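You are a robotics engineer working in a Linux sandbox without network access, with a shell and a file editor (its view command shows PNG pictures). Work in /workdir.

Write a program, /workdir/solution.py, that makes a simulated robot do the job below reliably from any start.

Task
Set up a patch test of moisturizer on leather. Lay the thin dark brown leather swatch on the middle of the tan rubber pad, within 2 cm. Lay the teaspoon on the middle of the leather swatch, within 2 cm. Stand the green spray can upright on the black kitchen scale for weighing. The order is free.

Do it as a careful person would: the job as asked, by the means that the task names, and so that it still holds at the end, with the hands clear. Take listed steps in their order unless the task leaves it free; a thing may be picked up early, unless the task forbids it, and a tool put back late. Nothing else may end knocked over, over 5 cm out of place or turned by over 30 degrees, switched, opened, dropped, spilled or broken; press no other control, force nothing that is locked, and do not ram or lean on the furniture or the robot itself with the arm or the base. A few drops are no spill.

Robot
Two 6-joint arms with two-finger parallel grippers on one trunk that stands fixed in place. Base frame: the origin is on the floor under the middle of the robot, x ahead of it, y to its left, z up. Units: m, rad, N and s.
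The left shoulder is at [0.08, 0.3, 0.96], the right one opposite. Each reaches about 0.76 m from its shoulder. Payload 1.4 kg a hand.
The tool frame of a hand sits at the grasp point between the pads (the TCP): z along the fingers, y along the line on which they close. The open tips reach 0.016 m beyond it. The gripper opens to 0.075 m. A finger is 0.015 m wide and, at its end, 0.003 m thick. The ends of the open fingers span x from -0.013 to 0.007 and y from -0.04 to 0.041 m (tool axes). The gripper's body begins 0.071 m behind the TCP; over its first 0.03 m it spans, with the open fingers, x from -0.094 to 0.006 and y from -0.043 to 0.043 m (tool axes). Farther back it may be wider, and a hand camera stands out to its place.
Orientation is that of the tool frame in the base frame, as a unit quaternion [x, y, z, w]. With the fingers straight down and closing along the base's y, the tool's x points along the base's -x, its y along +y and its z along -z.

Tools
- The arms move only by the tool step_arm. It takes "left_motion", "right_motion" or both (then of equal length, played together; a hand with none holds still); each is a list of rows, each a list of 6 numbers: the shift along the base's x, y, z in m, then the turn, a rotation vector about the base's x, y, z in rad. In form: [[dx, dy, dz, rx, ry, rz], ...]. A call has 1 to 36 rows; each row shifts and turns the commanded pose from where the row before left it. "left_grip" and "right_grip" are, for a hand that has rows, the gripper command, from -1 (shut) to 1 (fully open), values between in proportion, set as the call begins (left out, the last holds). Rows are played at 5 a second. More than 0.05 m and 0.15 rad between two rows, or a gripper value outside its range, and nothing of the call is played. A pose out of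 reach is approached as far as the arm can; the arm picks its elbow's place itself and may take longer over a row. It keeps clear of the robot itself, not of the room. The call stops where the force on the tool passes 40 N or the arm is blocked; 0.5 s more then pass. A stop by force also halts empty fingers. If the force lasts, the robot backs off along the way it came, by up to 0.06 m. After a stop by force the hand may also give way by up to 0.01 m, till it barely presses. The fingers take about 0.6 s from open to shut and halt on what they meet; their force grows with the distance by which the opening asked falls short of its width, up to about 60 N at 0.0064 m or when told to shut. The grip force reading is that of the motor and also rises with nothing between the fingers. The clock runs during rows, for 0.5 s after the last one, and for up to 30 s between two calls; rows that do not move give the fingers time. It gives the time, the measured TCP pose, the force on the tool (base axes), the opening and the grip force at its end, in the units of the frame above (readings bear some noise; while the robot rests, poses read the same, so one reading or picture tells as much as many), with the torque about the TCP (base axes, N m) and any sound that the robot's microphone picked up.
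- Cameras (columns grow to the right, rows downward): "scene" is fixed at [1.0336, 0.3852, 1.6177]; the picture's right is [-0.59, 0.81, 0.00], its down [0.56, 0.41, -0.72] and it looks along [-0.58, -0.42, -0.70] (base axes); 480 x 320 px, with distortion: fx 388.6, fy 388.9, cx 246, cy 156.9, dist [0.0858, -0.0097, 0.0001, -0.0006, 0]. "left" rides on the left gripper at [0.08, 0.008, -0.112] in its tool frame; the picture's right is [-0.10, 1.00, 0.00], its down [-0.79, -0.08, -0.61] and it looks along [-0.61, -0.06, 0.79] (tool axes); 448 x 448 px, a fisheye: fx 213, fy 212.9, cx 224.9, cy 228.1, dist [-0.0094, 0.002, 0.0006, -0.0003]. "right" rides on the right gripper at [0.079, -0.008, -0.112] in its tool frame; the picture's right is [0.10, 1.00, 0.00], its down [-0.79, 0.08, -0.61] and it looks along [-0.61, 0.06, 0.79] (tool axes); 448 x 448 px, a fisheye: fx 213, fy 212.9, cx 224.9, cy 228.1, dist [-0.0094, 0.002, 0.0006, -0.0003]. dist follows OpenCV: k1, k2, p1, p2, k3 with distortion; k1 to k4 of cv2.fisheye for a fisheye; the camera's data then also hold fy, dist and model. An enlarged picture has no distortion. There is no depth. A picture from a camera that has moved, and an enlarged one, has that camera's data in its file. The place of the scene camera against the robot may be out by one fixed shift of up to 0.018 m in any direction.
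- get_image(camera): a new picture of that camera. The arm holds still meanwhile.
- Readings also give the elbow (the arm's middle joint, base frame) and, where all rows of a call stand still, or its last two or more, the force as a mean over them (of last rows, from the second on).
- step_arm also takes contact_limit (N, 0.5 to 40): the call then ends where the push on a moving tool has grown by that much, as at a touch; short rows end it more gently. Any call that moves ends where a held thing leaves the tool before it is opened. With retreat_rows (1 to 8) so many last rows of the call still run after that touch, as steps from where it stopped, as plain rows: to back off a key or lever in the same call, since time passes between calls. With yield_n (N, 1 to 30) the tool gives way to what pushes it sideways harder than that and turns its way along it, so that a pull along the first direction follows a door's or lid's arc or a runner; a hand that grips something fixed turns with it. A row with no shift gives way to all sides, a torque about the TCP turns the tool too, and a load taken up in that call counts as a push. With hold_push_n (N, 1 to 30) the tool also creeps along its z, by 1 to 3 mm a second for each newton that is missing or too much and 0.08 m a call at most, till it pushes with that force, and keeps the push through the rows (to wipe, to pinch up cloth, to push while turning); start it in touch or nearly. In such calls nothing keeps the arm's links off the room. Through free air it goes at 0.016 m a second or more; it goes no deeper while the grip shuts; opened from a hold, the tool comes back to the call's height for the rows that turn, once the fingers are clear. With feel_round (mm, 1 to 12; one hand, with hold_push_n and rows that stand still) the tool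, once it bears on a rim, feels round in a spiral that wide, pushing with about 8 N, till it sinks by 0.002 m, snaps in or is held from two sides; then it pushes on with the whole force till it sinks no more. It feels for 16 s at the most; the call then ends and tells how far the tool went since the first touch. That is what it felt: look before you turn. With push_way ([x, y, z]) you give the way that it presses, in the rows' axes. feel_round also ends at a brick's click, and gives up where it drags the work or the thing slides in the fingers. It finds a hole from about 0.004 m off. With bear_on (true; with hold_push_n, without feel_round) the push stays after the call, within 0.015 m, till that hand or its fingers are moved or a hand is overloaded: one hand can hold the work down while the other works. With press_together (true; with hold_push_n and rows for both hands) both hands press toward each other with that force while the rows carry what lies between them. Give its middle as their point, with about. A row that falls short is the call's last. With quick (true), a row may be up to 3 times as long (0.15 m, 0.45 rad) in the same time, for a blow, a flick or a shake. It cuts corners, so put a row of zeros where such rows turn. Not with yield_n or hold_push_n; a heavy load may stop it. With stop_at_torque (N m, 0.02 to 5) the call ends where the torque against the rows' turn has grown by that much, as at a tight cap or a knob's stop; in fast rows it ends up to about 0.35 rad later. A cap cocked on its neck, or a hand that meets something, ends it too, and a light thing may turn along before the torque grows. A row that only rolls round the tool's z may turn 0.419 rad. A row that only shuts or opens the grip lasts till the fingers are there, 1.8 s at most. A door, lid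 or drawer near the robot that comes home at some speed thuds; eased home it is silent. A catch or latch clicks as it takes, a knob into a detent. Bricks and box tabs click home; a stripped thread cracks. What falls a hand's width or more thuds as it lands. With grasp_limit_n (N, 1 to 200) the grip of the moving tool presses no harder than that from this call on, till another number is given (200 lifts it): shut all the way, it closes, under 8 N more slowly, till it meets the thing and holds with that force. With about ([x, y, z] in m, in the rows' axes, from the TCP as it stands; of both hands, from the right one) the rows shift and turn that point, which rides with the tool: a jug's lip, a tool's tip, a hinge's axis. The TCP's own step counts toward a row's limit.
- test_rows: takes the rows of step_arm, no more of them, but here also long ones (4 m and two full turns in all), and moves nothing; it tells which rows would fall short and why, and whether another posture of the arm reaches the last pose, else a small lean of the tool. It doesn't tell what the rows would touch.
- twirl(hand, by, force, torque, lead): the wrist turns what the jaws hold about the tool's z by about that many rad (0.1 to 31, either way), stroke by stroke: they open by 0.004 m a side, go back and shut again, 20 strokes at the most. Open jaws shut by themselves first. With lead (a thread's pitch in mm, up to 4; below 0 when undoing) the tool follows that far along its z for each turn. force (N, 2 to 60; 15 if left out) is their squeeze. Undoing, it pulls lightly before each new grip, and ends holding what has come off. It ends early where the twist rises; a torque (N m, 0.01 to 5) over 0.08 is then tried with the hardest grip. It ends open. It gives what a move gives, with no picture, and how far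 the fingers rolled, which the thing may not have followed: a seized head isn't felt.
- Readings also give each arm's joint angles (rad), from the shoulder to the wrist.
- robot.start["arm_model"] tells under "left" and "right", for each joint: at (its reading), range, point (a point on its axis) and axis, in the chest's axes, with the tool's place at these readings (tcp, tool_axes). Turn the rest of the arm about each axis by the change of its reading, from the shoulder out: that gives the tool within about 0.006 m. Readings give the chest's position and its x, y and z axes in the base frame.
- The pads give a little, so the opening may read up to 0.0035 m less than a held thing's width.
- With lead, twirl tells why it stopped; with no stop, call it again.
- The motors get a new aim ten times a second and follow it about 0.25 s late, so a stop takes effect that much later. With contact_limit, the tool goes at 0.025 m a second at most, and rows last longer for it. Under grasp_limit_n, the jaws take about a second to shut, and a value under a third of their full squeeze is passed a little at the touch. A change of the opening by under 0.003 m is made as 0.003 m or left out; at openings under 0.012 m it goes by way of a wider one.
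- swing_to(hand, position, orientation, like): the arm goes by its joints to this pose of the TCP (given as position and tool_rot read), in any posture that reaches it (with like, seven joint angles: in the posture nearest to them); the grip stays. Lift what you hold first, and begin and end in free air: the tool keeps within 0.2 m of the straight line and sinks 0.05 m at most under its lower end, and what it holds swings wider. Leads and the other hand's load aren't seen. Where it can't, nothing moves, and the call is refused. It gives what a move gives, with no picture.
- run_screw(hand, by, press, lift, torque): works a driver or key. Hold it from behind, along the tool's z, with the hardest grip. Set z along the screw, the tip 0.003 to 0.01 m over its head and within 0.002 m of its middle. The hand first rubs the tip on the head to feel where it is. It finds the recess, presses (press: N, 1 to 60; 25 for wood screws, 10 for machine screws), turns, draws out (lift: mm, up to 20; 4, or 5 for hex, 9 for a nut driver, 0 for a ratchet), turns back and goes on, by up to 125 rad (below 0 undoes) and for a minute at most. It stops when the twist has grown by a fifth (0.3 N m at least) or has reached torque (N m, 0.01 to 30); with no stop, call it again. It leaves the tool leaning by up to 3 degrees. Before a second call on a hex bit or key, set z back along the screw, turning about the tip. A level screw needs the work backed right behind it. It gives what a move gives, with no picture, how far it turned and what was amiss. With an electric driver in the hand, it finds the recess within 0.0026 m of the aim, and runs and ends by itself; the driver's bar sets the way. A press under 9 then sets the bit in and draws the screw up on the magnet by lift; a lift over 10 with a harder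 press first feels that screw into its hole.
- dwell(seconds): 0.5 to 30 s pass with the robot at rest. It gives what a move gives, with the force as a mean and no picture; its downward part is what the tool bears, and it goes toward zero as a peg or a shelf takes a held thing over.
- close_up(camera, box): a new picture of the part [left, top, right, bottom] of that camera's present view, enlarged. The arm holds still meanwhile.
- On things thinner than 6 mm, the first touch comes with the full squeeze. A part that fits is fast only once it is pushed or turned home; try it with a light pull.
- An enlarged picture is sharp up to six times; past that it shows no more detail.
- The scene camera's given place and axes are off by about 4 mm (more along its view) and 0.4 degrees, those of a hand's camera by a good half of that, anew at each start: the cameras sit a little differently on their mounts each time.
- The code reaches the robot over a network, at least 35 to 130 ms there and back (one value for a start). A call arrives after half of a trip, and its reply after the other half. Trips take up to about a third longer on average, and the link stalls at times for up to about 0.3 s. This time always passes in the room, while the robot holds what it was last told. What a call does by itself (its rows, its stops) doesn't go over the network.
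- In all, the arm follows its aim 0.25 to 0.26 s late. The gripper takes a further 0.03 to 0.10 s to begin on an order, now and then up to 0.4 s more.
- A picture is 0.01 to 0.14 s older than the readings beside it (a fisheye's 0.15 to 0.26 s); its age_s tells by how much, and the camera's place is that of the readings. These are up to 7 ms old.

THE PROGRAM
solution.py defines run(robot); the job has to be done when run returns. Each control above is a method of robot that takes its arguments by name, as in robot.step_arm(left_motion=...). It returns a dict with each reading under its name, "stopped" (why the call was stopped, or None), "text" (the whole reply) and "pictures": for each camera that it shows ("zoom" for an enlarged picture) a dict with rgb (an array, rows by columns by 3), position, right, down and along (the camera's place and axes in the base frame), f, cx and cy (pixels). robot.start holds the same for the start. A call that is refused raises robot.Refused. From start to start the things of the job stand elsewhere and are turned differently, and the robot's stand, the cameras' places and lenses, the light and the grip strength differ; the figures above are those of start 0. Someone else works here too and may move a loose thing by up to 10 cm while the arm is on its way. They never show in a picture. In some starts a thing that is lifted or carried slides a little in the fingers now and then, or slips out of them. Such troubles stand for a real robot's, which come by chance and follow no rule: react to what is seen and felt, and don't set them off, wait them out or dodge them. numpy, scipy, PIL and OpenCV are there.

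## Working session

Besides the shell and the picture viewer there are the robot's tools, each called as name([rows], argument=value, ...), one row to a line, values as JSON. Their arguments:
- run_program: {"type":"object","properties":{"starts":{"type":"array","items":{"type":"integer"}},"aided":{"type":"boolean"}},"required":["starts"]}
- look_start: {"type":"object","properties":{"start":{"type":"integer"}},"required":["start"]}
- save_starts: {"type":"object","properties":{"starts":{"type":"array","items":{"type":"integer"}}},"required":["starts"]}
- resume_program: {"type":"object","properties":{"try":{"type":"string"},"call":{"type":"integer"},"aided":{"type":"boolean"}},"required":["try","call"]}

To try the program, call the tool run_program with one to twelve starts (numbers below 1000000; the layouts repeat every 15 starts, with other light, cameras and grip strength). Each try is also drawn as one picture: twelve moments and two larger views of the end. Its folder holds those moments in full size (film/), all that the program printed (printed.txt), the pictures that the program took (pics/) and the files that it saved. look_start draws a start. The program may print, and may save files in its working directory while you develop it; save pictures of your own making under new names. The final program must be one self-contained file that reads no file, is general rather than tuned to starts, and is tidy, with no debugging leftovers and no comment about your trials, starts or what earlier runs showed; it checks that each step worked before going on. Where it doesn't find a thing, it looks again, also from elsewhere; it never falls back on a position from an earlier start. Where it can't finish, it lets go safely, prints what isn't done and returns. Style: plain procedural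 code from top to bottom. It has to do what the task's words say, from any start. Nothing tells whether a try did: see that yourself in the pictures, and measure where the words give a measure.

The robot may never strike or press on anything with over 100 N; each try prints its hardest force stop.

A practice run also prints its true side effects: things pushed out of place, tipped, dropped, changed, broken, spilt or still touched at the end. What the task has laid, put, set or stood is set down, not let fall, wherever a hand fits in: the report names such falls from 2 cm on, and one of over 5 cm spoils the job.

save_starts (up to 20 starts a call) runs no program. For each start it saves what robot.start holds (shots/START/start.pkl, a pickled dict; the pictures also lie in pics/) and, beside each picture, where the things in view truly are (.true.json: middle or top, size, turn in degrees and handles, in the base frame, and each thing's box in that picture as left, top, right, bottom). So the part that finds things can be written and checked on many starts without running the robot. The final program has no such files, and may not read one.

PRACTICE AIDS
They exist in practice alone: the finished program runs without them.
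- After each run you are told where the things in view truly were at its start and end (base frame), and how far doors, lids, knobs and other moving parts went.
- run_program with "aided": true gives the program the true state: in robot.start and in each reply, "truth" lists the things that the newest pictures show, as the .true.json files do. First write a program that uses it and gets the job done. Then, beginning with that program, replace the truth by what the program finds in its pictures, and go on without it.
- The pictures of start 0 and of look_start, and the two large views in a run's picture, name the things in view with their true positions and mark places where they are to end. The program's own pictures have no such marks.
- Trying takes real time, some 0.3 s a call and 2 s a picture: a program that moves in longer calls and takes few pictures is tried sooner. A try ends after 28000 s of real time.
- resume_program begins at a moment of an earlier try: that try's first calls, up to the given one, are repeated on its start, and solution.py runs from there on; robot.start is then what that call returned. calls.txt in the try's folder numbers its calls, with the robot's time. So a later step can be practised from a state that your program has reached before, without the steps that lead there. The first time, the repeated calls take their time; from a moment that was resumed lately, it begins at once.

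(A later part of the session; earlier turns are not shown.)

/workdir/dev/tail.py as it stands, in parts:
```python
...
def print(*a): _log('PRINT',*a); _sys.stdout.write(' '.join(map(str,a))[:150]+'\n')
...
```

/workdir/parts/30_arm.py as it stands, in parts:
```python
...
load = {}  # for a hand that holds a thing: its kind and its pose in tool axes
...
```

```bash
cd /workdir; cat parts/50_find.py
```

```text
# ---------------------------------------------------------------- finding things

# The share of a thing's outline that has to be seen, and the share at which no other place is tried.
ENOUGH = {"pad": 0.45, "scale": 0.45, "swatch": 0.45, "can": 0.5, "spoon": 0.7}
SURE = {"pad": 0.65, "scale": 0.65, "swatch": 0.8, "can": 0.7, "spoon": 0.9}
NEARBY = (0.008, 0.008, 0.008, 0, 0, 0.06)
HAND_ERROR = np.array([0.012, 0.012, 0.008, 0.04, 0.04, 0.04])
latest = {}  # each camera's latest whole picture, as it came


def placed(camera, picture):
    """A hand's picture with the camera where the tool is taken to be."""
    if camera == "scene":
        return picture
    twist, place = bias[camera][1], np.array(reading[camera + "_position"])
    return dict(picture, position=tool(camera)[0] + twist @ (picture["position"] - place),
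                **{axis: twist @ picture[axis] for axis in ("right", "down", "along")})


def look(robot, camera):
    reply = robot.get_image(camera=camera)
    latest[camera] = develop(placed(camera, reply["pictures"][camera]))
    return latest[camera]


def close_view(robot, camera, kind, pose, margin=0.03):
    """An enlarged picture of a thing; None where that place is out of the camera's sight."""
    whole = latest[camera]
    pixels = project(whole, SHAPE[kind] @ pose[1].T + pose[0])
    if in_picture(whole, pixels).mean() < 0.4:
        return None
    if camera != "scene":
        return whole
    border = margin * whole["f"] / np.linalg.norm(pose[0] - whole["position"])
    corners = np.clip([pixels.min(0) - border, pixels.max(0) + border], 0, whole["rgb"].shape[1::-1])
    reply = robot.close_up(camera=camera, box=[int(v) for v in corners.ravel()])
    return develop(reply["pictures"]["zoom"], whole["white"])


def surface(kind, pose):
    """The height of what a thing at this pose rests on; the mean, where it lies across an edge."""
    if kind == "swatch" and pose[0][2] > TABLE + 0.055:
        return POT_TOP
    for other in {"swatch": ("pad", "scale"), "can": ("swatch", "pad", "scale"), "spoon": ("swatch", "pad", "scale")}.get(kind, ()):
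        if other in world and world[other][0][2] < TABLE + 0.03:
            top = world[other][0][2] + SHAPE[other][:, 2].max()
            if outside(other, pose[0]) < 0:
                return top
            if kind != "can" and overlap(kind, pose, other) > 0.003:
                return (top + TABLE) / 2 + 0.002
    return TABLE


def resting(view, kind, pose):
    """A fitted pose slid along the line of sight onto what the thing rests on."""
    ray = pose[0] + pose[1] @ SHAPE[kind].mean(0) - view["position"]
    return moved(pose, ray * (surface(kind, pose) - pose[0][2]) / ray[2])


def face_scale(view, pose):
    """The scale's pose turned so that its display is at the -y end."""
    strip = np.array([[(x, y, 0.018) for x in np.linspace(-0.025, 0.025, 15) for y in (-0.09, -0.085, -0.08)]])
    poses = [pose, (pose[0], turn(np.pi * UP) @ pose[1])]
    tones = [sample(view["tone"], project(view, strip @ axes.T + place))[0] for place, axes in poses]
    return poses[int(np.argmax([np.mean(tone[:, 0] - 4 * tone[:, 1]) for tone in tones]))]


def measure(robot, camera, kind, guess):
    """A resting thing's pose from a close view near the guess, and the share of its outline seen."""
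    view = close_view(robot, camera, kind, guess)
    if view is None:
        return guess, 0.0
    spread = NEARBY if camera == "scene" else (0.006, 0.006, 0.001, 0, 0, 0.06)
    pose, share = fit(view, kind, guess, spread)
    if kind == "swatch":
        pose, share = max([(pose, share), fit(view, kind, (pose[0], turn(np.pi * UP) @ pose[1]), spread)],
                          key=lambda found: found[1])
    pose = resting(view, kind, pose)
    return face_scale(view, pose) if kind == "scale" else pose, share


def guesses(view, kind):
    """Rough poses of a thing from a whole picture, the likeliest first."""
    heights = {"swatch": (POT_TOP, PAD_TOP), "spoon": (TABLE, PAD_TOP)}.get(kind, (TABLE,))
    found = sorted((c for z in heights for c in candidates(view, kind, z)), key=lambda c: -c[0])
    spread = (0.025, 0.025, 0.005, 0, 0, 0) if kind == "can" else (0.005, 0.005, 0.005, 0, 0, 0.06)
    fits = [(score, *fit(view, kind, pose, spread)) for score, pose in found[:4] if score > 0.25 * found[0][0] > 0]
    return [pose for score, pose, share in sorted(fits, key=lambda f: -f[0] ** 0.5 * f[2])]


def find(robot, camera, kind):
    """A thing's pose by a camera's latest picture: where it last was, else anywhere. None where it is not seen."""
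    pose, share = measure(robot, camera, kind, world[kind]) if kind in world else (None, 0.0)
    to_beat = share + 0.1
    for guess in guesses(latest[camera], kind)[:3] if share < SURE[kind] else []:
        other = measure(robot, camera, kind, guess)
        if other[1] > to_beat:
            pose, share = other
            to_beat = share
        if share >= SURE[kind]:
            break
    return pose if share >= ENOUGH[kind] else None


def note(kind, pose):
    world[kind] = pose
    if kind == "swatch" and pose[0][2] > TABLE + 0.055:
        world["pot"] = (at_height(pose[0], TABLE), np.eye(3))


def survey(robot):
    """Note where the scene camera sees the things that no hand holds. Gives those that it does not see."""
    look(robot, "scene")
    unseen = []
    for kind in SHAPE:
        if kind not in [held[0] for held in load.values()]:
            pose = find(robot, "scene", kind)
            if pose is None:
                unseen.append(kind)
            else:
                note(kind, pose)
    return unseen


def confirm(robot, kind):
    """Raise a setback where a thing is seen to have left its place."""
    pose, share = measure(robot, "scene", kind, world[kind])
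    if share < SURE[kind]:
        look(robot, "scene")
        pose = find(robot, "scene", kind)
    if pose is not None and apart(pose[0], world[kind][0]) > 0.008:
        note(kind, pose)
        raise Setback(f"the {kind} has been moved")


def correct_hand(hand, change):
    """The hand's camera sees the things moved by this change: the tool is truly moved the other way."""
    now = tool(hand)
    true = join(inverse(change), now)
    bias[hand] = (bias[hand][0] + true[0] - now[0], true[1] @ now[1].T @ bias[hand][1])


def landmarks(view, hand, without=None):
    held = load[hand][0] if hand in load else None
    return {kind: pose for kind, pose in world.items() if kind in SHAPE and kind not in (held, without)
            and in_picture(view, project(view, SHAPE[kind] @ pose[1].T + pose[0])).mean() > 0.3}


def orient_hand(robot, hand, without=None):
    """Correct where the tool is taken to be, by whatever known things its camera sees."""
    view = look(robot, hand)
    things = landmarks(view, hand, without)
    if things:
        change, shares = fit_together(view, things, view["position"], HAND_ERROR)
        if max(shares.values()) > 0.5:
            correct_hand(hand, change)


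def locate_hand(robot, hand, kind, loose=1.0):
    """Correct where the tool is taken to be: by all that its camera sees, then by the thing that it is to work on."""
    view = look(robot, hand)
    things = landmarks(view, hand)
    if kind not in things:
        raise Setback(f"the {kind} is out of the {hand} hand's sight")
    change, shares = fit_together(view, things, view["position"], loose * HAND_ERROR)
    seen, share = fit(view, kind, join(change, world[kind]), (0.003, 0.003, 0.002, 0.004, 0.004, 0.01))
    if max(share, shares[kind]) < (0.3 if kind == "swatch" else ENOUGH[kind]):
        raise Setback(f"the {hand} hand does not see the {kind} where it should be")
    correct_hand(hand, join(seen, inverse(world[kind])))


def between_fingers(hand, seen_from):
    """How far along the tool's y the latest picture, taken at that tool pose, shows the middle between the fingers."""
    view, shifts = latest[hand], np.linspace(-0.005, 0.005, 41)

    def brightness(y):
        points = np.array([[(-0.005, y + shift, z) for z in np.linspace(-0.008, 0.012, 12)] for shift in shifts])
        return sample(view["tone"], project(view, points @ seen_from[1].T + seen_from[0]))[..., 0].mean(1)

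    steps = [brightness(side * (gap(hand) / 2 - 0.001)) - brightness(side * (gap(hand) / 2 + 0.001)) for side in (1, -1)]
    edges = [shifts[step.argmax()] for step in steps if step.max() > 0.2]
    return np.mean(edges) if len(edges) == 2 and np.ptp(edges) < 0.003 else 0.0


def see_load(robot, hand, camera, spread):
    """Measure how the held thing sits in the hand."""
    kind, in_hand = load[hand]
    guess = join(tool(hand), in_hand)
    view = close_view(robot, camera, kind, guess, 0.04) if camera == "scene" else look(robot, hand)
    if view is not None:
        change, shares = fit_together(view, {kind: guess}, tool(hand)[0], spread)
        if shares[kind] >= ENOUGH[kind]:
            load[hand] = (kind, join(inverse(tool(hand)), join(change, guess)))


def hidden(hand, q):
    """The share of the work area that an arm in this posture hides from the scene camera."""
    eye, balls = latest["scene"]["position"], arm_balls(hand, q, OPEN)
    rays = grid(TABLE, 0.04)[5:18, 5:31].reshape(-1, 3) - eye
    rays /= np.linalg.norm(rays, axis=1, keepdims=True)
    beside = np.linalg.norm(np.cross(rays[:, None], balls[:, :3] - eye), axis=-1) - balls[:, 3]
    return (beside.min(1) < 0.01).mean()


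def folded(hand, swing):
    """Joint angles with the hand drawn in and high, turned outward by swing."""
    return np.array([swing if hand == "left" else -swing, -0.35, 1.75, 1.2, 0, 0])


def park(robot, hand):
    """Fold an arm away, where it hides least."""
    blocks = obstacles(hand)
    goal = min((folded(hand, swing) for swing in (0.2, 0.5, 0.8, 1.1, 1.4, -0.2)),
               key=lambda q: hidden(hand, q) + 0.01 * abs(q[0]) + (clearance(arm_balls(hand, q, OPEN), blocks) < 0.05))
    if np.abs(present_joints(hand) - goal).max() > 0.15:
        travel(robot, hand, posture(hand, goal)[0], within=0.03)
    bias[hand] = (bias[hand][0], np.eye(3))


def lookouts(kind):
    """Hands and tool poses from which to look for a thing."""
    poses = [(hand, posture(hand, folded(hand, swing))[0]) for swing in (-0.5, 0.0, 0.5) for hand in BASE]
    if kind == "spoon":
        places = [world[kind][0]] if kind in world else []
        for place in places + [np.array([x, y, TABLE]) for y in (0.3, 0.5, 0.1) for x in (0.48, 0.62)]:
            hand = min(BASE, key=lambda h: apart(BASE[h], place))
            yaw = heading(place - BASE[hand])
            views = [(at_height(place - 0.04 * level(yaw), TABLE + 0.13), pointing(yaw, pitch * DEG)) for pitch in (60, 50, 40)]
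            poses[-6:-6] = [(hand, pose) for pose in views if room(hand, [pose], obstacles(hand), OPEN) > 0.015][:1]
    return poses


def search(robot, kind):
    """Look for a thing from several places with the hands' cameras. Tells whether it was found."""
    for hand, lookout in lookouts(kind):
        try:
            travel(robot, hand, lookout, opening=OPEN, within=0.03)
        except Setback:
            continue
        orient_hand(robot, hand, kind)
        look(robot, hand)
        pose = find(robot, hand, kind)
        if pose is not None:
            note(kind, pose)
        park(robot, hand)
        if pose is not None:
            return True
    return False
```

```bash
cd /workdir; cat parts/60_steps.py; cat dev/build.sh; cat dev/job.sh; cat dev/ed.py; ls dev
```

```text
# ---------------------------------------------------------------- the steps

def grip(robot, hand, kind, force=200):
    play(robot, hand, [], opening=0, still=7, grasp_limit_n=force)
    if not WIDTH[kind][0] < gap(hand) < WIDTH[kind][1]:
        raise Setback(f"the {hand} hand has missed the {kind}")
    load[hand] = (kind, join(inverse(tool(hand)), world[kind]))


def lower(robot, hand, pose):
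    """Go down to a pose in small steps, until the tool or its load is felt to rest."""
    start, heights = tool(hand)[0] - pose[0], []
    for _ in range(30):
        now = tool(hand)
        height = now[0][2] - pose[0][2]
        heights.append(height)
        stalled = sum(before - height < 0.003 for before in heights[:-1])
        if stalled >= (3 if height < 0.008 else 8):
            return
        if height < -0.02:
            break
        step = 0.008 if height > 0.025 else 0.004
        aim = pose[0] + start * np.clip((height - step - 0.008) / max(start[2] - 0.008, 0.001), 0, 1)
        play(robot, hand, [moved(now, at_height(aim - now[0], 0) * (0.7 if height > 0.004 else 0) - step * UP)])
    raise Setback(f"the {hand} hand feels nothing to rest on")


def withdraw(robot, hand):
    """Take an empty hand away from what it worked on."""
    for back in (0.065, 0.045, 0.025):
        pose = backed(tool(hand), back, 0.02)
        if room(hand, [pose], obstacles(hand, SHAPE), gap(hand)) > 0.005:
            return move(robot, hand, pose, step=0.012, within=0.02)


def let_go(robot, hand, opening):
    kind, in_hand = load.pop(hand)
    world[kind] = join(tool(hand), in_hand)
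    play(robot, hand, [], opening=opening, still=3)
    withdraw(robot, hand)


def take_swatch(robot, hand, hold):
    pose = join(world["swatch"], hold)
    travel(robot, hand, backed(pose, 0.06, 0.05), opening=0)
    confirm(robot, "swatch")
    locate_hand(robot, hand, "swatch")
    move(robot, hand, backed(pose, 0.05), opening=0.06)
    confirm(robot, "swatch")
    move(robot, hand, pose, step=0.01, within=0.002)
    confirm(robot, "swatch")
    grip(robot, hand, "swatch")


def lay_swatch(robot, hand):
    yaw = plan_swatch_laying(hand, load[hand][1])[1]
    travel(robot, hand, moved(swatch_laying(load[hand][1], yaw)[0], 0.045 * UP))
    confirm(robot, "pad")
    locate_hand(robot, hand, "pad")
    for height in (0.015, 0):
        see_load(robot, hand, "scene", (0.01, 0.01, 0.001, 0.02, 0.02, 0.1))
        leaning, low, out = swatch_laying(load[hand][1], yaw)
        move(robot, hand, moved(leaning, height * UP), step=0.008)
        confirm(robot, "pad")
    world["swatch"] = swatch_laid(load.pop(hand)[1], yaw)
    move(robot, hand, low, step=0.005, within=0.006, opening=0.024)
    move(robot, hand, out, step=0.008, within=0.012)
    move(robot, hand, moved(out, 0.06 * UP), within=0.02)


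def slide_swatch(robot, goal):
    """Slide the lying swatch toward a goal with the fingertips."""
    hand, pose, stroke = plan_swatch_slide(goal)
    travel(robot, hand, backed(pose, 0.03, 0.03), opening=0)
    locate_hand(robot, hand, "swatch")
    move(robot, hand, moved(pose, 0.022 * UP), step=0.008, within=0.005)
    landing = pose[0] + TIP * pose[1][:, 2]
    if landing[2] < TABLE + 0.001 and outside("pad", world["swatch"][0]) < -0.005:
        move(robot, hand, moved(pose, 0.007 * UP), step=0.008, within=0.003)
    else:
        lower(robot, hand, pose)
    if abs(tool(hand)[0][2] - pose[0][2] - 0.003) < 0.009:
        if outside("swatch", landing) < 0:
            play(robot, hand, straight(tool(hand), moved(tool(hand), -0.025 * UP), 0.01))
        start, asked = tool(hand)[0], np.zeros(3)
        for _ in range(10):
            rest = at_height(pose[0] + stroke - tool(hand)[0], 0)
            if rest @ stroke < 0.003 * np.linalg.norm(stroke) or apart(asked, tool(hand)[0] - start) > 0.07:
                break
            rest *= min(0.8, 0.03 / np.linalg.norm(rest))
            play(robot, hand, straight(tool(hand), moved(tool(hand), rest), 0.006))
            asked += rest
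        # The arm is sprung by as much as it trails; that is taken back before the fingers lift.
        play(robot, hand, straight(tool(hand), moved(tool(hand), at_height(tool(hand)[0] - start - asked, 0)), 0.015))
    move(robot, hand, moved(tool(hand), 0.035 * UP), within=0.015)


def take_can(robot, hand, hold):
    pose = join(world["can"], hold)
    ahead = level(heading(pose[1][:, 2]))
    travel(robot, hand, moved(pose, -0.1 * ahead + 0.02 * UP), opening=OPEN)
    locate_hand(robot, hand, "can")
    move(robot, hand, moved(pose, -0.055 * ahead))
    locate_hand(robot, hand, "can", 0.4)
    move(robot, hand, moved(pose, -0.045 * ahead))
    move(robot, hand, pose, step=0.01)
    locate_hand(robot, hand, "can", 0.2)
    if apart(tool(hand)[0], pose[0]) > 0.004:
        move(robot, hand, pose, step=0.01)
    grip(robot, hand, "can")


def hangs_by_neck(hand):
    return hand in load and load[hand][0] == "can" and gap(hand) < 0.047


def rest_can(robot, hand):
    """Stand a can that has slid down in the fingers on the nearest clear place."""
    axes = load[hand][1][1]
    load[hand] = ("can", (-np.interp(gap(hand), (0.03, 0.04, 0.051), (0.21, 0.177, 0.125)) * axes[:, 2], axes))
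    see_load(robot, hand, hand, (0.008, 0.008, 0.012, 0.15, 0.15, 0))
    see_load(robot, hand, "scene", (0.006, 0.006, 0.003, 0.06, 0.06, 0))
    pose = join(plan_can_rest(hand, load[hand][1]), inverse(load[hand][1]))
    if apart(pose[0], tool(hand)[0]) > 0.02:
        move(robot, hand, moved(tool(hand), 0.025 * UP), step=0.008, within=0.01)
        move(robot, hand, (at_height(pose[0], max(pose[0][2] + 0.02, tool(hand)[0][2])), pose[1]), step=0.008, within=0.01)
    play(robot, hand, straight(tool(hand), (at_height(pose[0], tool(hand)[0][2]), pose[1]), 0.008))
    lower(robot, hand, pose)
    let_go(robot, hand, OPEN)


def stand_can(robot, hand):
    stood = plan_can_standing(hand, load[hand][1], tool(hand))[1]
    travel(robot, hand, over_scale(hand, join(stood, inverse(load[hand][1]))), within=0.02)
    if hangs_by_neck(hand):
        raise Setback("the can has slid down in the fingers")
    confirm(robot, "scale")
    see_load(robot, hand, hand, (0.004, 0.004, 0.01, 0.06, 0.06, 0))
    see_load(robot, hand, "scene", (0.006, 0.006, 0.002, 0.02, 0.02, 0))
    pose = join(stood, inverse(load[hand][1]))
    if room(hand, [pose], obstacles(hand, ("can", "scale")), OPEN) < 0:
        raise Setback("the can has shifted in the fingers")
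    play(robot, hand, straight(tool(hand), (tool(hand)[0], pose[1]), 0.008))
    lower(robot, hand, pose)
    confirm(robot, "scale")
    let_go(robot, hand, OPEN)


def take_spoon(robot, hand, hold):
    pose = join(world["spoon"], hold)
    travel(robot, hand, backed(pose, 0.03, 0.03), opening=0.045)
    locate_hand(robot, hand, "spoon")
    move(robot, hand, moved(pose, 0.022 * UP), step=0.008, within=0.005, opening=0.028)
    locate_hand(robot, hand, "spoon", 0.4)
    lower(robot, hand, pose)
    play(robot, hand, [moved(tool(hand), 0.008 * UP)])
    for _ in range(4):
        seen_from = tool(hand)
        locate_hand(robot, hand, "spoon", 0.2)
        aside = join(inverse(tool(hand)), join(world["spoon"], (ARCH, np.eye(3))))[0][1] - between_fingers(hand, seen_from)
        if abs(aside) < 0.001:
            break
        play(robot, hand, [moved(tool(hand), aside * pose[1][:, 1])])
    grip(robot, hand, "spoon", 25)


def lay_spoon(robot, hand):
    see_load(robot, hand, hand, (0.004, 0.004, 0.002, 0.06, 0.06, 0.06))
    axes = plan_spoon_laying(hand, load[hand][1], tool(hand)[1])[1]
    travel(robot, hand, moved(spoon_laying(load[hand][1], axes), 0.035 * UP))
    locate_hand(robot, hand, "swatch")
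    see_load(robot, hand, hand, (0.004, 0.004, 0.002, 0.06, 0.06, 0.06))
    lower(robot, hand, spoon_laying(load[hand][1], axes))
    let_go(robot, hand, 0.024)


def carry(robot, hand, put):
    """Lift the held thing and put it in its place. Where that fails again and again, put it back."""
    taken = tool(hand)
    for attempt in range(7):
        try:
            if hangs_by_neck(hand):
                return rest_can(robot, hand)
            move(robot, hand, moved(tool(hand), (0.02 if attempt else 0.04) * UP), within=0.03 if attempt else 0.008)
            if attempt > 1:
                travel(robot, hand, moved(taken, 0.04 * UP), within=0.02)
            if attempt > 4:
                lower(robot, hand, taken)
                return let_go(robot, hand, min(gap(hand) + 0.04, OPEN))
            if attempt:
                survey(robot)
            return put(robot, hand)
        except (Setback, robot.Refused) as trouble:
            if hand not in load:
                raise
            print(trouble)


def bring(robot, plan, take, put):
    """Take a thing and put it in its place. The hand ends empty, whatever happens."""
    hand, hold = plan()
    try:
        take(robot, hand, hold)
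        carry(robot, hand, put)
    except (Setback, robot.Refused) as trouble:
        print(trouble)
        play(robot, hand, [], opening=max(gap(hand), 0.024), still=3)
        withdraw(robot, hand)
    if hand in load:
        try:
            lower(robot, hand, moved(tool(hand), (TABLE - join(tool(hand), load[hand][1])[0][2]) * UP))
        finally:
            let_go(robot, hand, min(gap(hand) + 0.04, OPEN))


def do_job(robot, kind):
    if kind == "spoon":
        bring(robot, plan_spoon_grip, take_spoon, lay_spoon)
    elif kind == "can":
        bring(robot, plan_can_grip, take_can, stand_can)
    elif world["swatch"][0][2] > TABLE + 0.055:
        bring(robot, plan_swatch_grip, take_swatch, lay_swatch)
    else:
        slide_swatch(robot, world["pad"][0])


PLACE = {"swatch": "pad", "can": "scale", "spoon": "swatch"}


def in_place(kind):
    if kind == "can":
        return world["can"][1][2, 2] > 0.95 and on_pan(world["can"][0], 0.058)
    return apart(world[kind][0], world[PLACE[kind]][0]) < 0.014 and world[kind][0][2] < TABLE + 0.03


def run(robot):
    reading.update(robot.start)
    latest["scene"] = robot.start["pictures"]["scene"]
    bias.update({hand: (np.zeros(3), np.eye(3)) for hand in BASE})
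    left, tries, misses = list(PLACE), dict.fromkeys(PLACE, 0), dict.fromkeys(SHAPE, 0)
    for _ in range(20):
        try:
            for hand in BASE:
                if tool(hand)[0][2] < 0.97:
                    move(robot, hand, (at_height(tool(hand)[0], 1.0), tool(hand)[1]), step=0.03, within=0.02)
                park(robot, hand)
            unseen = [kind for kind in survey(robot) if misses[kind] > 1 or not search(robot, kind)]
            for kind in unseen:
                misses[kind] += 1
            seen = [kind for kind in PLACE if kind not in unseen and PLACE[kind] not in unseen]
            left = [kind for kind in PLACE if kind not in seen or not in_place(kind)]
            ready = [kind for kind in left if kind in seen and tries[kind] < 7 and PLACE[kind] not in left]
            if not ready and all(misses[kind] > 1 for kind in unseen):
                break
            if ready:
                tries[ready[0]] += 1
                do_job(robot, ready[0])
        except (Setback, robot.Refused) as trouble:
            print(trouble)
    if left:
        print("Not done:", ", ".join(f"the {kind} on the {PLACE[kind]}" for kind in left))
#!/bin/bash
# build.sh [final | 'dict(...)']
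cd /workdir; cat parts/*.py > solution.py
if [ "$1" != final ]; then echo "_CFG=${1:-dict()}" >> solution.py; cat dev/tail.py >> solution.py; fi
python3 -m py_compile solution.py; rm -rf __pycache__
#!/bin/bash
# job.sh RUN n-th job, max lines, kinds whose truth is shown
awk -v k=$2 '/^JOB/{n++} n==k' /workdir/runs/$1/log.txt | grep -v "survey>\|park>\|confirm>" | awk -v t="${4:-can}" '!/TRUE/ || $2 ~ t' | sed 's/ z=[0-9.]*//; s/ t[0-9.]* / /; s/take_[a-z]*>//; s/stand_can>//; s/lay_[a-z]*>//; s/; the commanded.*//' | cut -c1-${5:-135} | head -${3:-60}
def sub(f,a,b,n=1):
    s=open(f).read(); assert s.count(a)>=1,(f,a); open(f,'w').write(s.replace(a,b) if n==0 else s.replace(a,b,n))
def cut(f,a,b,new):
    s=open(f).read(); i=s.index(a); j=s.index(b,i) if b else len(s); open(f,'w').write(s[:i]+new+s[j:])
H,V,A,P,F,S=['/workdir/parts/'+n for n in ('10_head.py','20_vision.py','30_arm.py','40_plan.py','50_find.py','60_steps.py')]
build.sh
cam.py
ed.py
exp_drag.py
fits.py
job.sh
jobs.sh
kin.py
lg.sh
m.png
m0.png
m1.png
main_collect.py
mont.py
mot.py
t1.py
t10.py
t11.py
t2.py
t3.py
t4.py
t5.py
t6.py
t7.py
t8.py
t9.py
tab.py
tail.py
```

```bash
cd /workdir; cat dev/tail.py; echo; dev/job.sh 017_start8 2 24; ls runs | tail -15
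```

```text
# ---- development logging ----
import sys as _sys, pickle as _pickle, traceback as _tb
_LOG=open('log.txt','w'); _FITS=[]; _T={}
_NAME={'pad':'silicone swatch pad','swatch':'dry leather swatch','can':'aloe moisturizer spray','scale':'kitchen scale pan','spoon':'teaspoon','pot':'cotton bud pot'}
def _log(*a): _LOG.write(' '.join(str(x) for x in a)+'\n'); _LOG.flush()
def _mm(v): return '['+' '.join(f'{x*1e3:.0f}' for x in v)+']'
def _who():
    n=[f.name for f in _tb.extract_stack()[:-2] if not f.name.startswith(('_','<')) and f.name not in('run','play','fit','dropping','do_job','bring','carry')]
    return '>'.join(n[-3:])
_fit0=fit_together
def fit_together(view,things,pivot,spread):
    c,s=_fit0(view,things,pivot,spread); cam={'fisheye':'hand','radial':'scene',None:'zoom'}[view.get('model')]
    if cam!='scene':
        p=c[0]+c[1]@pivot
        _log(f'  fit#{len(_FITS)} {cam} {_who()}',*[f'{k}={q:.2f}' for k,q in s.items()],f'at {_mm(p)} d={_mm(p-pivot)} rot={np.round(turn_between(np.eye(3),c[1])/DEG,1)}')
        _FITS.append(dict(view={k:v for k,v in view.items() if k!='tone'},things=dict(things),pivot=pivot,spread=spread,change=c,shares=s,who=_who()))
    return c,s
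class _R:
    def __init__(s,r):
        s._r=r; s.start=dict(r.start); s.Refused=r.Refused; s.n=0
        if 'scene' not in s.start.get('pictures',{}): s.start['pictures']=r.get_image(camera='scene')['pictures']
        s.rng=np.random.default_rng(int(s.start['pictures']['scene']['rgb'].sum())+_CFG.get('seed',0)); s.drop=list(_CFG.get('drop',()))
    def dropping(s,f,k):
        h=[h for h in BASE if h+'_motion' in k][0]
        if h in load and load[h][0] in s.drop and _who().endswith('travel') and len(k[h+'_motion'])>6:
            kind=load[h][0]; s.drop.remove(kind); rows=k[h+'_motion']; n=1+int(s.rng.uniform(*_CFG.get('when',(0,1)))*(len(rows)-4))
            f(**{h+'_motion':rows[:n]}); _log('DROP',kind,n,len(rows))
            f(**{h+'_motion':rows[n:n+2],h+'_grip':2*(gap(h)+{'can':0.004,'swatch':0.07,'spoon':0.008}[kind])/OPEN-1})
            r=f(**{h+'_motion':[[0]*6]*4,h+'_grip':-1}); r['stopped']='test drop'; return r
        return f(**k)
    def __getattr__(s,n):
        f=getattr(s._r,n)
        def _g(**k):
            r=s.dropping(f,k) if n=='step_arm' else f(**k); s.n+=1
            if n=='step_arm':
                for h in BASE:
                    if h+'_motion' in k:
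                        m=np.array(k[h+'_motion']); ex=[l for l in r['text'].split('\n') if not l.startswith(('left_','right_','chest','clock')) and 'allow a turn' not in l]
                        _log(f"c{s.n} t{r['clock']} {_who()} {h[0]} n{len(m)} d={_mm(m.sum(0)[:3])} p={_mm(np.array(r[h+'_position'])+bias[h][0])} z={r[h+'_position'][2]:.4f} F={r.get(h+'_mean force',r[h+'_wrist_force'])} gap={r[h+'_finger_gap']}/{r[h+'_finger_force']}",r['stopped'] or '',*ex)
            for t in r.get('truth') or []:
                for kk,nn in _NAME.items():
                    if t['name']==nn:
                        v=(t.get('centre',t.get('top')),t.get('yaw'),t.get('tilt'),t.get('foot_top_z'))
                        if _T.get(kk)!=v: _T[kk]=v; _log('    TRUE',kk,*v)
            return r
        return _g
_run0=run
_job0=do_job
class _End(BaseException): pass
def do_job(robot,kind):
    _log('JOB',kind,{k:_mm(v[0]) for k,v in world.items()})
    if kind in _CFG.get('stop',()): raise _End()
    _job0(robot,kind)
def print(*a): _log('PRINT',*a); _sys.stdout.write(' '.join(map(str,a))[:150]+'\n')
def run(robot):
    try: _run0(_R(robot))
    except _End: pass
    except Exception:
        _log(_tb.format_exc()); _sys.stdout.write(_tb.format_exc()[-300:])
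    finally:
        _log('bias',{h:(_mm(b[0])) for h,b in bias.items()})
        _pickle.dump(_FITS,open('fits.pkl','wb'))

JOB can {'pad': '[576 37 914]', 'scale': '[849 -181 914]', 'swatch': '[576 39 926]', 'pot': '[630 -165 914]', 'can': '[594 -373 914]', 
c51 travel r n11 d=[193 -10 -26] p=[496 -362 1055] F=[1.2, -0.6, 3.1] gap=0.0749/0.1 
  fit#31 hand locate_hand scale=0.59 can=0.68 at [423 -356 1003] d=[39 -2 28] rot=[-3.   4.5 -1.2]
  fit#32 hand locate_hand can=0.53 at [628 -383 928] d=[1 0 0] rot=[ 0. -0. -0.]
c53 move r n7 d=[88 -4 0] p=[536 -368 1031] F=[-4.2, 0.7, -1.2] gap=0.0749/0.1 
    TRUE can [0.583, -0.383, 1.01] 123.0 0 [0.914, 1.105]
c54 move r n2 d=[4 2 1] p=[540 -365 1032] F=[-4.3, 0.1, -1.2] gap=0.0749/0.1 
    TRUE can [0.585, -0.381, 1.01] 124.0 2 [0.914, 1.107]
  fit#33 hand locate_hand scale=0.28 can=0.51 at [424 -354 955] d=[-4 2 3] rot=[-1.2  2.2 -0.4]
  fit#34 hand locate_hand can=0.40 at [586 -373 911] d=[-3 -0 0] rot=[-0. -0.  0.]
c56 move r n2 d=[6 0 -2] p=[549 -368 1033] F=[-3.9, -0.6, -1.0] gap=0.0749/0.1 
    TRUE can [0.587, -0.381, 1.011] 127.0 3 [0.914, 1.107]
c57 move r n6 d=[45 -6 -1] p=[593 -372 1033] F=[-4.5, 0.5, -0.9] gap=0.0749/0.1 
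    TRUE can [0.592, -0.382, 1.011] 137.0 4 [0.914, 1.108]
  fit#35 hand locate_hand scale=0.32 can=0.60 at [483 -362 952] d=[2 1 -1] rot=[-1.  1.  0.]
  fit#36 hand locate_hand can=0.53 at [599 -372 912] d=[4 1 1] rot=[-0.1 -0.   0. ]
c59 move r n2 d=[8 2 -3] p=[594 -375 1034] F=[-7.2, 0.2, 0.5] gap=0.0749/0.1 
    TRUE can [0.598, -0.382, 1.012] 136.0 6 [0.913, 1.11]
c60 grip r n7 d=[0 0 0] p=[594 -375 1035] F=[-5.02, -0.1, -0.05] gap=0.0446/55.7 
    TRUE can [0.6, -0.371, 1.012] 136.0 11 [0.913, 1.111]
  fit#37 hand rest_can>see_load can=0.51 at [597 -353 1034] d=[3 23 -1] rot=[ -2.2 -13.5   0. ]
  fit#38 zoom rest_can>see_load can=0.13 at [594 -374 1035] d=[0 1 -0] rot=[ 0.5 -0.1  0. ]
c63 rest_can>move r n5 d=[0 0 25] p=[593 -374 1033] F=[-4.9, 1.0, -3.6] gap=0.0446/55.0 
    TRUE can [0.596, -0.369, 1.012] 136.0 13 [0.912, 1.113]
016_start14
016_start3
016_start9
017_start11
017_start12
017_start13
017_start14
017_start15
017_start16
017_start17
017_start18
017_start19
017_start4
017_start8
017_start9
```

```bash
cd /workdir; grep -n "JOB" runs/017_start13/log.txt | head; tail -30 runs/017_start13/log.txt | cut -c1-170; echo; grep -n "JOB" runs/017_start16/log.txt | head -3;  dev/job.sh 017_start16 2 20
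```

```text
17:JOB swatch {'pad': '[450 131 914]', 'scale': '[679 -89 914]', 'swatch': '[456 -76 1009]', 'pot': '[456 -76 914]', 'can': '[408 -198 914]', 'spoon': '[684 -181 932]'}
81:JOB can {'pad': '[450 131 914]', 'scale': '[679 -89 914]', 'swatch': '[443 128 926]', 'pot': '[456 -76 914]', 'can': '[407 -198 914]', 'spoon': '[685 -181 932]'}
137:JOB spoon {'pad': '[450 131 914]', 'scale': '[680 -89 914]', 'swatch': '[443 128 926]', 'pot': '[456 -76 914]', 'can': '[682 -74 932]', 'spoon': '[683 -182 932]'}
145:JOB spoon {'pad': '[450 131 914]', 'scale': '[680 -89 914]', 'swatch': '[443 128 926]', 'pot': '[456 -76 914]', 'can': '[683 -74 932]', 'spoon': '[684 -181 932]'}
153:JOB spoon {'pad': '[450 131 914]', 'scale': '[680 -89 914]', 'swatch': '[443 128 926]', 'pot': '[456 -76 914]', 'can': '[683 -74 932]', 'spoon': '[683 -181 932]'}
161:JOB spoon {'pad': '[450 131 914]', 'scale': '[680 -89 914]', 'swatch': '[443 128 926]', 'pot': '[456 -76 914]', 'can': '[683 -74 932]', 'spoon': '[682 -182 932]'}
169:JOB spoon {'pad': '[450 131 914]', 'scale': '[680 -89 914]', 'swatch': '[443 128 926]', 'pot': '[456 -76 914]', 'can': '[683 -74 932]', 'spoon': '[683 -181 932]'}
177:JOB spoon {'pad': '[450 131 914]', 'scale': '[680 -89 914]', 'swatch': '[443 128 926]', 'pot': '[456 -76 914]', 'can': '[683 -74 932]', 'spoon': '[682 -182 932]'}
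185:JOB spoon {'pad': '[450 131 914]', 'scale': '[680 -89 914]', 'swatch': '[443 128 926]', 'pot': '[456 -76 914]', 'can': '[683 -74 932]', 'spoon': '[683 -182 932]'}
  fit#77 zoom survey>find>measure swatch=0.94 at [449 123 914] d=[6 -4 -12] rot=[0.  0.  0.1]
  fit#78 zoom survey>find>measure swatch=0.84 at [449 124 914] d=[-0 0 0] rot=[ 0.   0.  -0.5]
  fit#79 zoom survey>find>measure can=0.78 at [679 -71 937] d=[-4 3 5] rot=[ 0.   0.  -0.1]
  fit#80 zoom survey>find>measure spoon=0.96 at [682 -181 933] d=[0 1 1] rot=[ 0.   0.  -0.1]
JOB spoon {'pad': '[450 131 914]', 'scale': '[680 -89 914]', 'swatch': '[443 128 926]', 'pot': '[456 -76 914]', 'can': '[683 -74 932]', 'spoon': '[683 -181 932]'}
PRINT no way to take the spoon to the swatch
  fit#81 zoom survey>find>measure pad=0.74 at [453 128 907] d=[3 -3 -7] rot=[0. 0. 0.]
  fit#82 zoom survey>find>measure scale=0.72 at [690 -98 900] d=[10 -9 -14] rot=[0. 0. 0.]
  fit#83 zoom survey>find>measure swatch=0.92 at [449 123 914] d=[6 -4 -12] rot=[0.  0.  0.1]
  fit#84 zoom survey>find>measure swatch=0.83 at [449 124 915] d=[-1 1 1] rot=[ 0.   0.  -0.6]
  fit#85 zoom survey>find>measure can=0.80 at [679 -71 937] d=[-4 3 5] rot=[ 0.   0.  -0.1]
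  fit#86 zoom survey>find>measure spoon=0.94 at [682 -181 933] d=[-1 1 1] rot=[0.  0.  0.1]
JOB spoon {'pad': '[450 131 914]', 'scale': '[680 -89 914]', 'swatch': '[443 128 926]', 'pot': '[456 -76 914]', 'can': '[683 -74 932]', 'spoon': '[682 -182 932]'}
PRINT no way to take the spoon to the swatch
  fit#87 zoom survey>find>measure pad=0.76 at [454 128 906] d=[3 -3 -8] rot=[ 0.  0. -0.]
  fit#88 zoom survey>find>measure scale=0.72 at [690 -98 900] d=[10 -9 -14] rot=[0. 0. 0.]
  fit#89 zoom survey>find>measure swatch=0.93 at [449 123 914] d=[6 -4 -12] rot=[ 0.   0.  -0.1]
  fit#90 zoom survey>find>measure swatch=0.84 at [449 124 915] d=[-1 0 1] rot=[ 0.   0.  -0.6]
  fit#91 zoom survey>find>measure can=0.78 at [679 -71 937] d=[-4 3 5] rot=[ 0.  0. -0.]
  fit#92 zoom survey>find>measure spoon=0.97 at [684 -182 931] d=[1 -1 -1] rot=[0.  0.  0.1]
JOB spoon {'pad': '[450 131 914]', 'scale': '[680 -89 914]', 'swatch': '[443 128 926]', 'pot': '[456 -76 914]', 'can': '[683 -74 932]', 'spoon': '[683 -182 932]'}
PRINT no way to take the spoon to the swatch
  fit#93 zoom survey>find>measure pad=0.75 at [453 128 907] d=[3 -3 -7] rot=[ 0.  0. -0.]
  fit#94 zoom survey>find>measure scale=0.72 at [690 -98 900] d=[10 -9 -14] rot=[ 0.   0.  -0.1]
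  fit#95 zoom survey>find>measure swatch=0.92 at [449 123 914] d=[6 -4 -12] rot=[0.  0.  0.1]
  fit#96 zoom survey>find>measure swatch=0.80 at [449 124 914] d=[-0 0 1] rot=[ 0.   0.  -0.6]
  fit#97 zoom survey>find>measure can=0.81 at [679 -71 937] d=[-4 3 5] rot=[ 0.  0. -0.]
  fit#98 zoom survey>find>measure spoon=0.93 at [684 -182 931] d=[1 -1 -1] rot=[0.  0.  0.4]
PRINT Not done: the spoon on the swatch
bias {'left': '[-19 -2 2]', 'right': '[2 -6 -17]'}

17:JOB swatch {'pad': '[551 13 914]', 'scale': '[782 -143 914]', 'swatch': '[612 -160 1009]', 'pot': '[612 -160 914]', 'can': '[685 -358 914]', 'spoon': '[537 329 914]'}
68:JOB can {'pad': '[551 13 914]', 'scale': '[782 -143 914]', 'swatch': '[549 9 926]', 'pot': '[612 -160 914]', 'can': '[686 -356 914]', 'spoon': '[537 329 914]'}
91:JOB can {'pad': '[551 13 914]', 'scale': '[782 -142 914]', 'swatch': '[549 9 926]', 'pot': '[612 -160 914]', 'can': '[686 -356 914]', 'spoon': '[537 329 914]'}
JOB can {'pad': '[551 13 914]', 'scale': '[782 -143 914]', 'swatch': '[549 9 926]', 'pot': '[612 -160 914]', 'can': '[686 -356 914]', '
c45 travel r n11 d=[281 1 -31] p=[584 -349 1058] F=[-3.2, 0.1, 0.2] gap=0.075/0.0 
c46 travel>move r n2 d=[2 1 -6] p=[586 -348 1051] F=[-0.6, -0.6, 1.3] gap=0.075/0.0 
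  fit#27 hand locate_hand scale=0.56 can=0.86 at [477 -339 988] d=[9 4 9] rot=[-1.2  3.9 -3.9]
  fit#28 hand locate_hand can=0.71 at [687 -368 909] d=[-1 0 -0] rot=[ 0.  0. -0.]
c48 move r n5 d=[57 -5 -17] p=[630 -350 1029] F=[-5.4, 0.1, -1.1] gap=0.075/0.0 
c49 move r n2 d=[1 -1 3] p=[631 -351 1032] F=[-4.8, -0.6, -0.7] gap=0.075/0.0 
  fit#29 hand locate_hand scale=0.55 can=0.79 at [512 -349 960] d=[-1 -2 0] rot=[ 0.3  0.7 -0.9]
  fit#30 hand locate_hand can=0.66 at [683 -360 912] d=[-1 0 0] rot=[0. 0. 0.]
c51 move r n2 d=[9 -5 -1] p=[640 -351 1033] F=[-5.9, 0.5, -0.4] gap=0.075/0.1 
c52 move r n6 d=[46 -6 -1] p=[686 -355 1034] F=[-6.3, 0.8, -0.1] gap=0.075/0.0 
  fit#31 hand locate_hand scale=0.31 can=0.43 at [569 -358 962] d=[1 -6 -0] rot=[-0.2  0.3 -0.4]
  fit#32 hand locate_hand can=0.39 at [688 -364 913] d=[1 -1 -0] rot=[ 0.1 -0.  -0. ]
PRINT the right hand does not see the can where it should be
c54  r n3 d=[0 0 0] p=[686 -355 1034] F=[-6.05, 0.57, -0.73] gap=0.075/0.0 
c55 withdraw>move r n7 d=[-65 6 25] p=[626 -351 1050] F=[5.5, 0.0, -0.3] gap=0.075/0.2 
```

```bash
cd /workdir; ls runs/017_start13 runs/017_start13/pics | head -30; grep TRUE runs/017_start13/log.txt | grep spoon; python3 - <<'E'
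import json,glob
for s in (13,28,43):
    f=sorted(glob.glob(f'shots/{s}/pics/*scene*.true.json'))[0]
    d=json.load(open(f))
    d=d if isinstance(d,list) else d.get('things',d)
    for t in d: print(s,t['name'],t.get('centre',t.get('top')),t.get('yaw'))
E
```

```text
runs/017_start13:
calls.txt
film
film.png
fits.pkl
log.txt
pics
printed.txt
solution.py

runs/017_start13/pics:
000_left.json
000_left.png
000_right.json
000_right.png
000_scene.json
000_scene.png
004_scene.json
004_scene.png
005_zoom.json
005_zoom.png
006_zoom.json
006_zoom.png
007_zoom.json
007_zoom.png
008_zoom.json
008_zoom.png
009_zoom.json
009_zoom.png
010_zoom.json
    TRUE spoon [0.459, 0.371, 0.921] 0.0 0 [0.914, 0.928]
13 dry leather swatch [0.46, -0.07, 1.01] -90.0
13 silicone swatch pad [0.455, 0.137, 0.92] 102.0
13 teaspoon [0.459, 0.371, 0.921] 0.0
13 aloe moisturizer spray [0.41, -0.192, 1.009] -149.0
13 kitchen scale pan [0.68, -0.065, 0.932] 0.0
13 aloe spray collar [0.41, -0.192, 1.111] None
13 aloe spray button [0.41, -0.192, 1.126] None
13 cotton bud pot [0.46, -0.07, 0.961] -90.0
13 envelope [0.695, 0.385, 0.914] None
28 dry leather swatch [0.46, -0.07, 1.01] -90.0
28 silicone swatch pad [0.455, 0.137, 0.92] 102.0
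28 teaspoon [0.459, 0.371, 0.921] 0.0
28 aloe moisturizer spray [0.41, -0.192, 1.009] -149.0
28 kitchen scale pan [0.68, -0.065, 0.932] 0.0
28 aloe spray collar [0.41, -0.192, 1.111] None
28 aloe spray button [0.41, -0.192, 1.126] None
28 cotton bud pot [0.46, -0.07, 0.961] -90.0
28 envelope [0.695, 0.385, 0.914] None
43 dry leather swatch [0.46, -0.07, 1.01] -90.0
43 silicone swatch pad [0.455, 0.137, 0.92] 102.0
43 teaspoon [0.459, 0.371, 0.921] 0.0
43 aloe moisturizer spray [0.41, -0.192, 1.009] -149.0
43 kitchen scale pan [0.68, -0.065, 0.932] 0.0
43 aloe spray collar [0.41, -0.192, 1.111] None
43 aloe spray button [0.41, -0.192, 1.126] None
43 cotton bud pot [0.46, -0.07, 0.961] -90.0
43 envelope [0.695, 0.385, 0.914] None
```

```bash
cd /workdir; head -17 runs/017_start13/log.txt | cut -c1-150; cat dev/fits.py; python3 -c "
from PIL import Image
im=Image.open('runs/017_start13/pics/004_scene.png'); im.resize((1200,800),Image.LANCZOS).save('dev/m0.png')"
```

```text
c1 t3.6 park>travel l n15 d=[-133 219 47] p=[172 520 1080] z=1.0802 F=[1.2, 1.1, 2.8] gap=0.075/0.0 
    TRUE swatch [0.46, -0.07, 1.01] -90.0 0 [1.009, 1.011]
    TRUE pad [0.455, 0.137, 0.92] 102.0 0 [0.914, 0.926]
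    TRUE spoon [0.459, 0.371, 0.921] 0.0 0 [0.914, 0.928]
    TRUE can [0.41, -0.192, 1.009] -149.0 0 [0.914, 1.105]
    TRUE scale [0.68, -0.065, 0.932] 0.0 None None
    TRUE pot [0.46, -0.07, 0.961] -90.0 0 [0.914, 1.009]
c2 t6.1 park>travel r n9 d=[39 43 45] p=[276 -419 1081] z=1.0811 F=[0.7, -2.2, 2.1] gap=0.075/0.1 
  fit#0 zoom survey>find>measure pad=0.99 at [455 127 904] d=[1 -2 -4] rot=[ 0.  0. -0.]
  fit#1 zoom survey>find>measure scale=0.87 at [690 -99 898] d=[12 -7 -15] rot=[0.  0.  0.7]
  fit#2 zoom survey>find>measure swatch=0.67 at [508 -128 924] d=[12 1 -5] rot=[ 0.   0.  -0.1]
  fit#3 zoom survey>find>measure swatch=0.62 at [510 -130 921] d=[2 -2 -3] rot=[0. 0. 0.]
  fit#4 zoom survey>find>measure swatch=0.76 at [462 -82 999] d=[4 -5 -8] rot=[0.  0.  3.5]
  fit#5 zoom survey>find>measure swatch=0.97 at [464 -86 995] d=[2 -3 -5] rot=[0.  0.  1.1]
  fit#6 zoom survey>find>measure can=0.77 at [407 -197 915] d=[-2 -1 -1] rot=[0.  0.  0.9]
  fit#7 zoom survey>find>measure spoon=0.93 at [699 -196 913] d=[0 2 -3] rot=[ 0.   0.  -0.9]
JOB swatch {'pad': '[450 131 914]', 'scale': '[679 -89 914]', 'swatch': '[456 -76 1009]', 'pot': '[456 -76 914]', 'can': '[408 -198 914]', 'spoon': '[
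import sys,glob,pickle
for f in ('parts/10_head.py','parts/20_vision.py'): exec(open('/workdir/'+f).read())
ims=[]; H=400
for a in sys.argv[1:]:
    run,ids=a.split(':'); F=pickle.load(open(f'/workdir/runs/{run}/fits.pkl','rb'))
    for i in ([n for n,f in enumerate(F) if f['view'].get('model') and f['spread'][0]>.01] if ids=='hand' else map(int,ids.split(','))):
        f=F[i]; v=f['view']; im=v['rgb'][...,::-1].copy()
        for k,g in f['things'].items():
            for p,c in ((g,(0,0,255)),(join(f['change'],g),(0,255,0))):
                for u in project(v,outline(v,k,p,70)[0]): cv2.circle(im,(int(round(u[0])),int(round(u[1]))),0,c,-1)
        im=im[:H]; im=cv2.copyMakeBorder(im,0,H-im.shape[0],0,480-im.shape[1],0)
        cv2.putText(im,f"{run[-7:]} #{i} "+' '.join(f'{k[:4]} {q:.2f}' for k,q in f['shares'].items()),(4,14),0,.45,(0,255,255),1); ims.append(im)
c=min(3,len(ims))
while len(ims)%c: ims.append(ims[0]*0)
cv2.imwrite('/workdir/dev/m.png',np.vstack([np.hstack(ims[i:i+c]) for i in range(0,len(ims),c)]))
```

View /workdir/dev/m0.png

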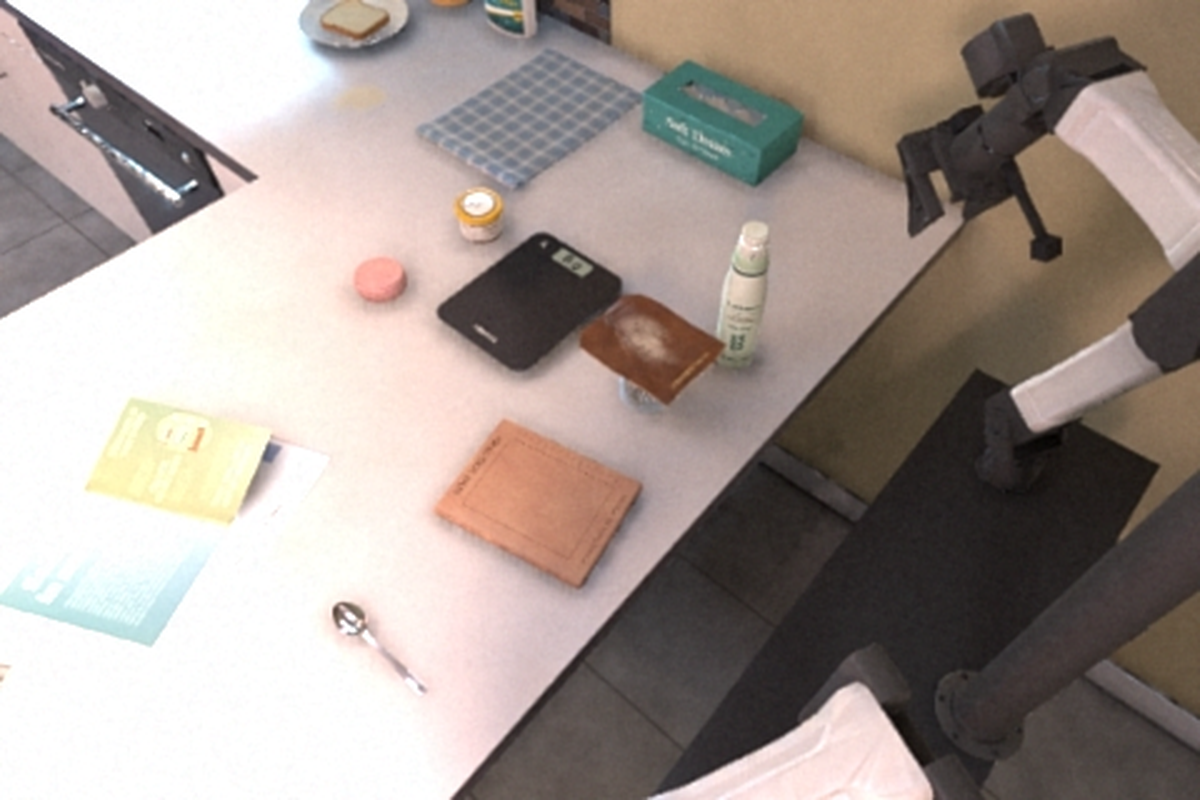

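```bash
cd /workdir; python3 dev/fits.py 017_start13:7 017_start16:27,29,31 017_start8:31,33; cat dev/t5.py
```

```text
import glob
for f in ('parts/10_head.py','parts/20_vision.py'): exec(open(f).read())
import pickle,json,time
NAME={'pad':'silicone swatch pad','swatch':'dry leather swatch','can':'aloe moisturizer spray','scale':'kitchen scale pan','spoon':'teaspoon'}
def truth(T,k):
    t=T[NAME[k]]
    if k=='scale': return np.array(t['top'])+[0,-.018,-.018],turn(t['yaw']*DEG*UP)
    return at_height(t['centre'],t['foot_top_z'][0]),turn((t['yaw']+(90 if k=='swatch' else 0))*DEG*UP)
if __name__=='__main__':
  res={k:[] for k in NAME}
  for i in range(55):
    v=develop(pickle.load(open(f'shots/{i}/start.pkl','rb'))['pictures']['scene'])
    T={t['name']:t for t in json.load(open(f'shots/{i}/pics/000_scene.true.json'))['things']}
    for k in NAME:
        p=truth(T,k); C=candidates(v,k,p[0][2]); d=[apart(c[1][0],p[0]) for c in C]
        j=int(np.argmin(d)); oth=max(c[0] for n,c in enumerate(C) if n!=j)
        res[k].append((C[j][0],oth,d[j]))
        if j or d[j]>0.035: print(i,k,[round(c[0],2) for c in C],np.round(d,3))
  for k,r in res.items(): print(k,np.percentile(r,[0,10,50,90,100],axis=0).T.round(3).tolist())
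```

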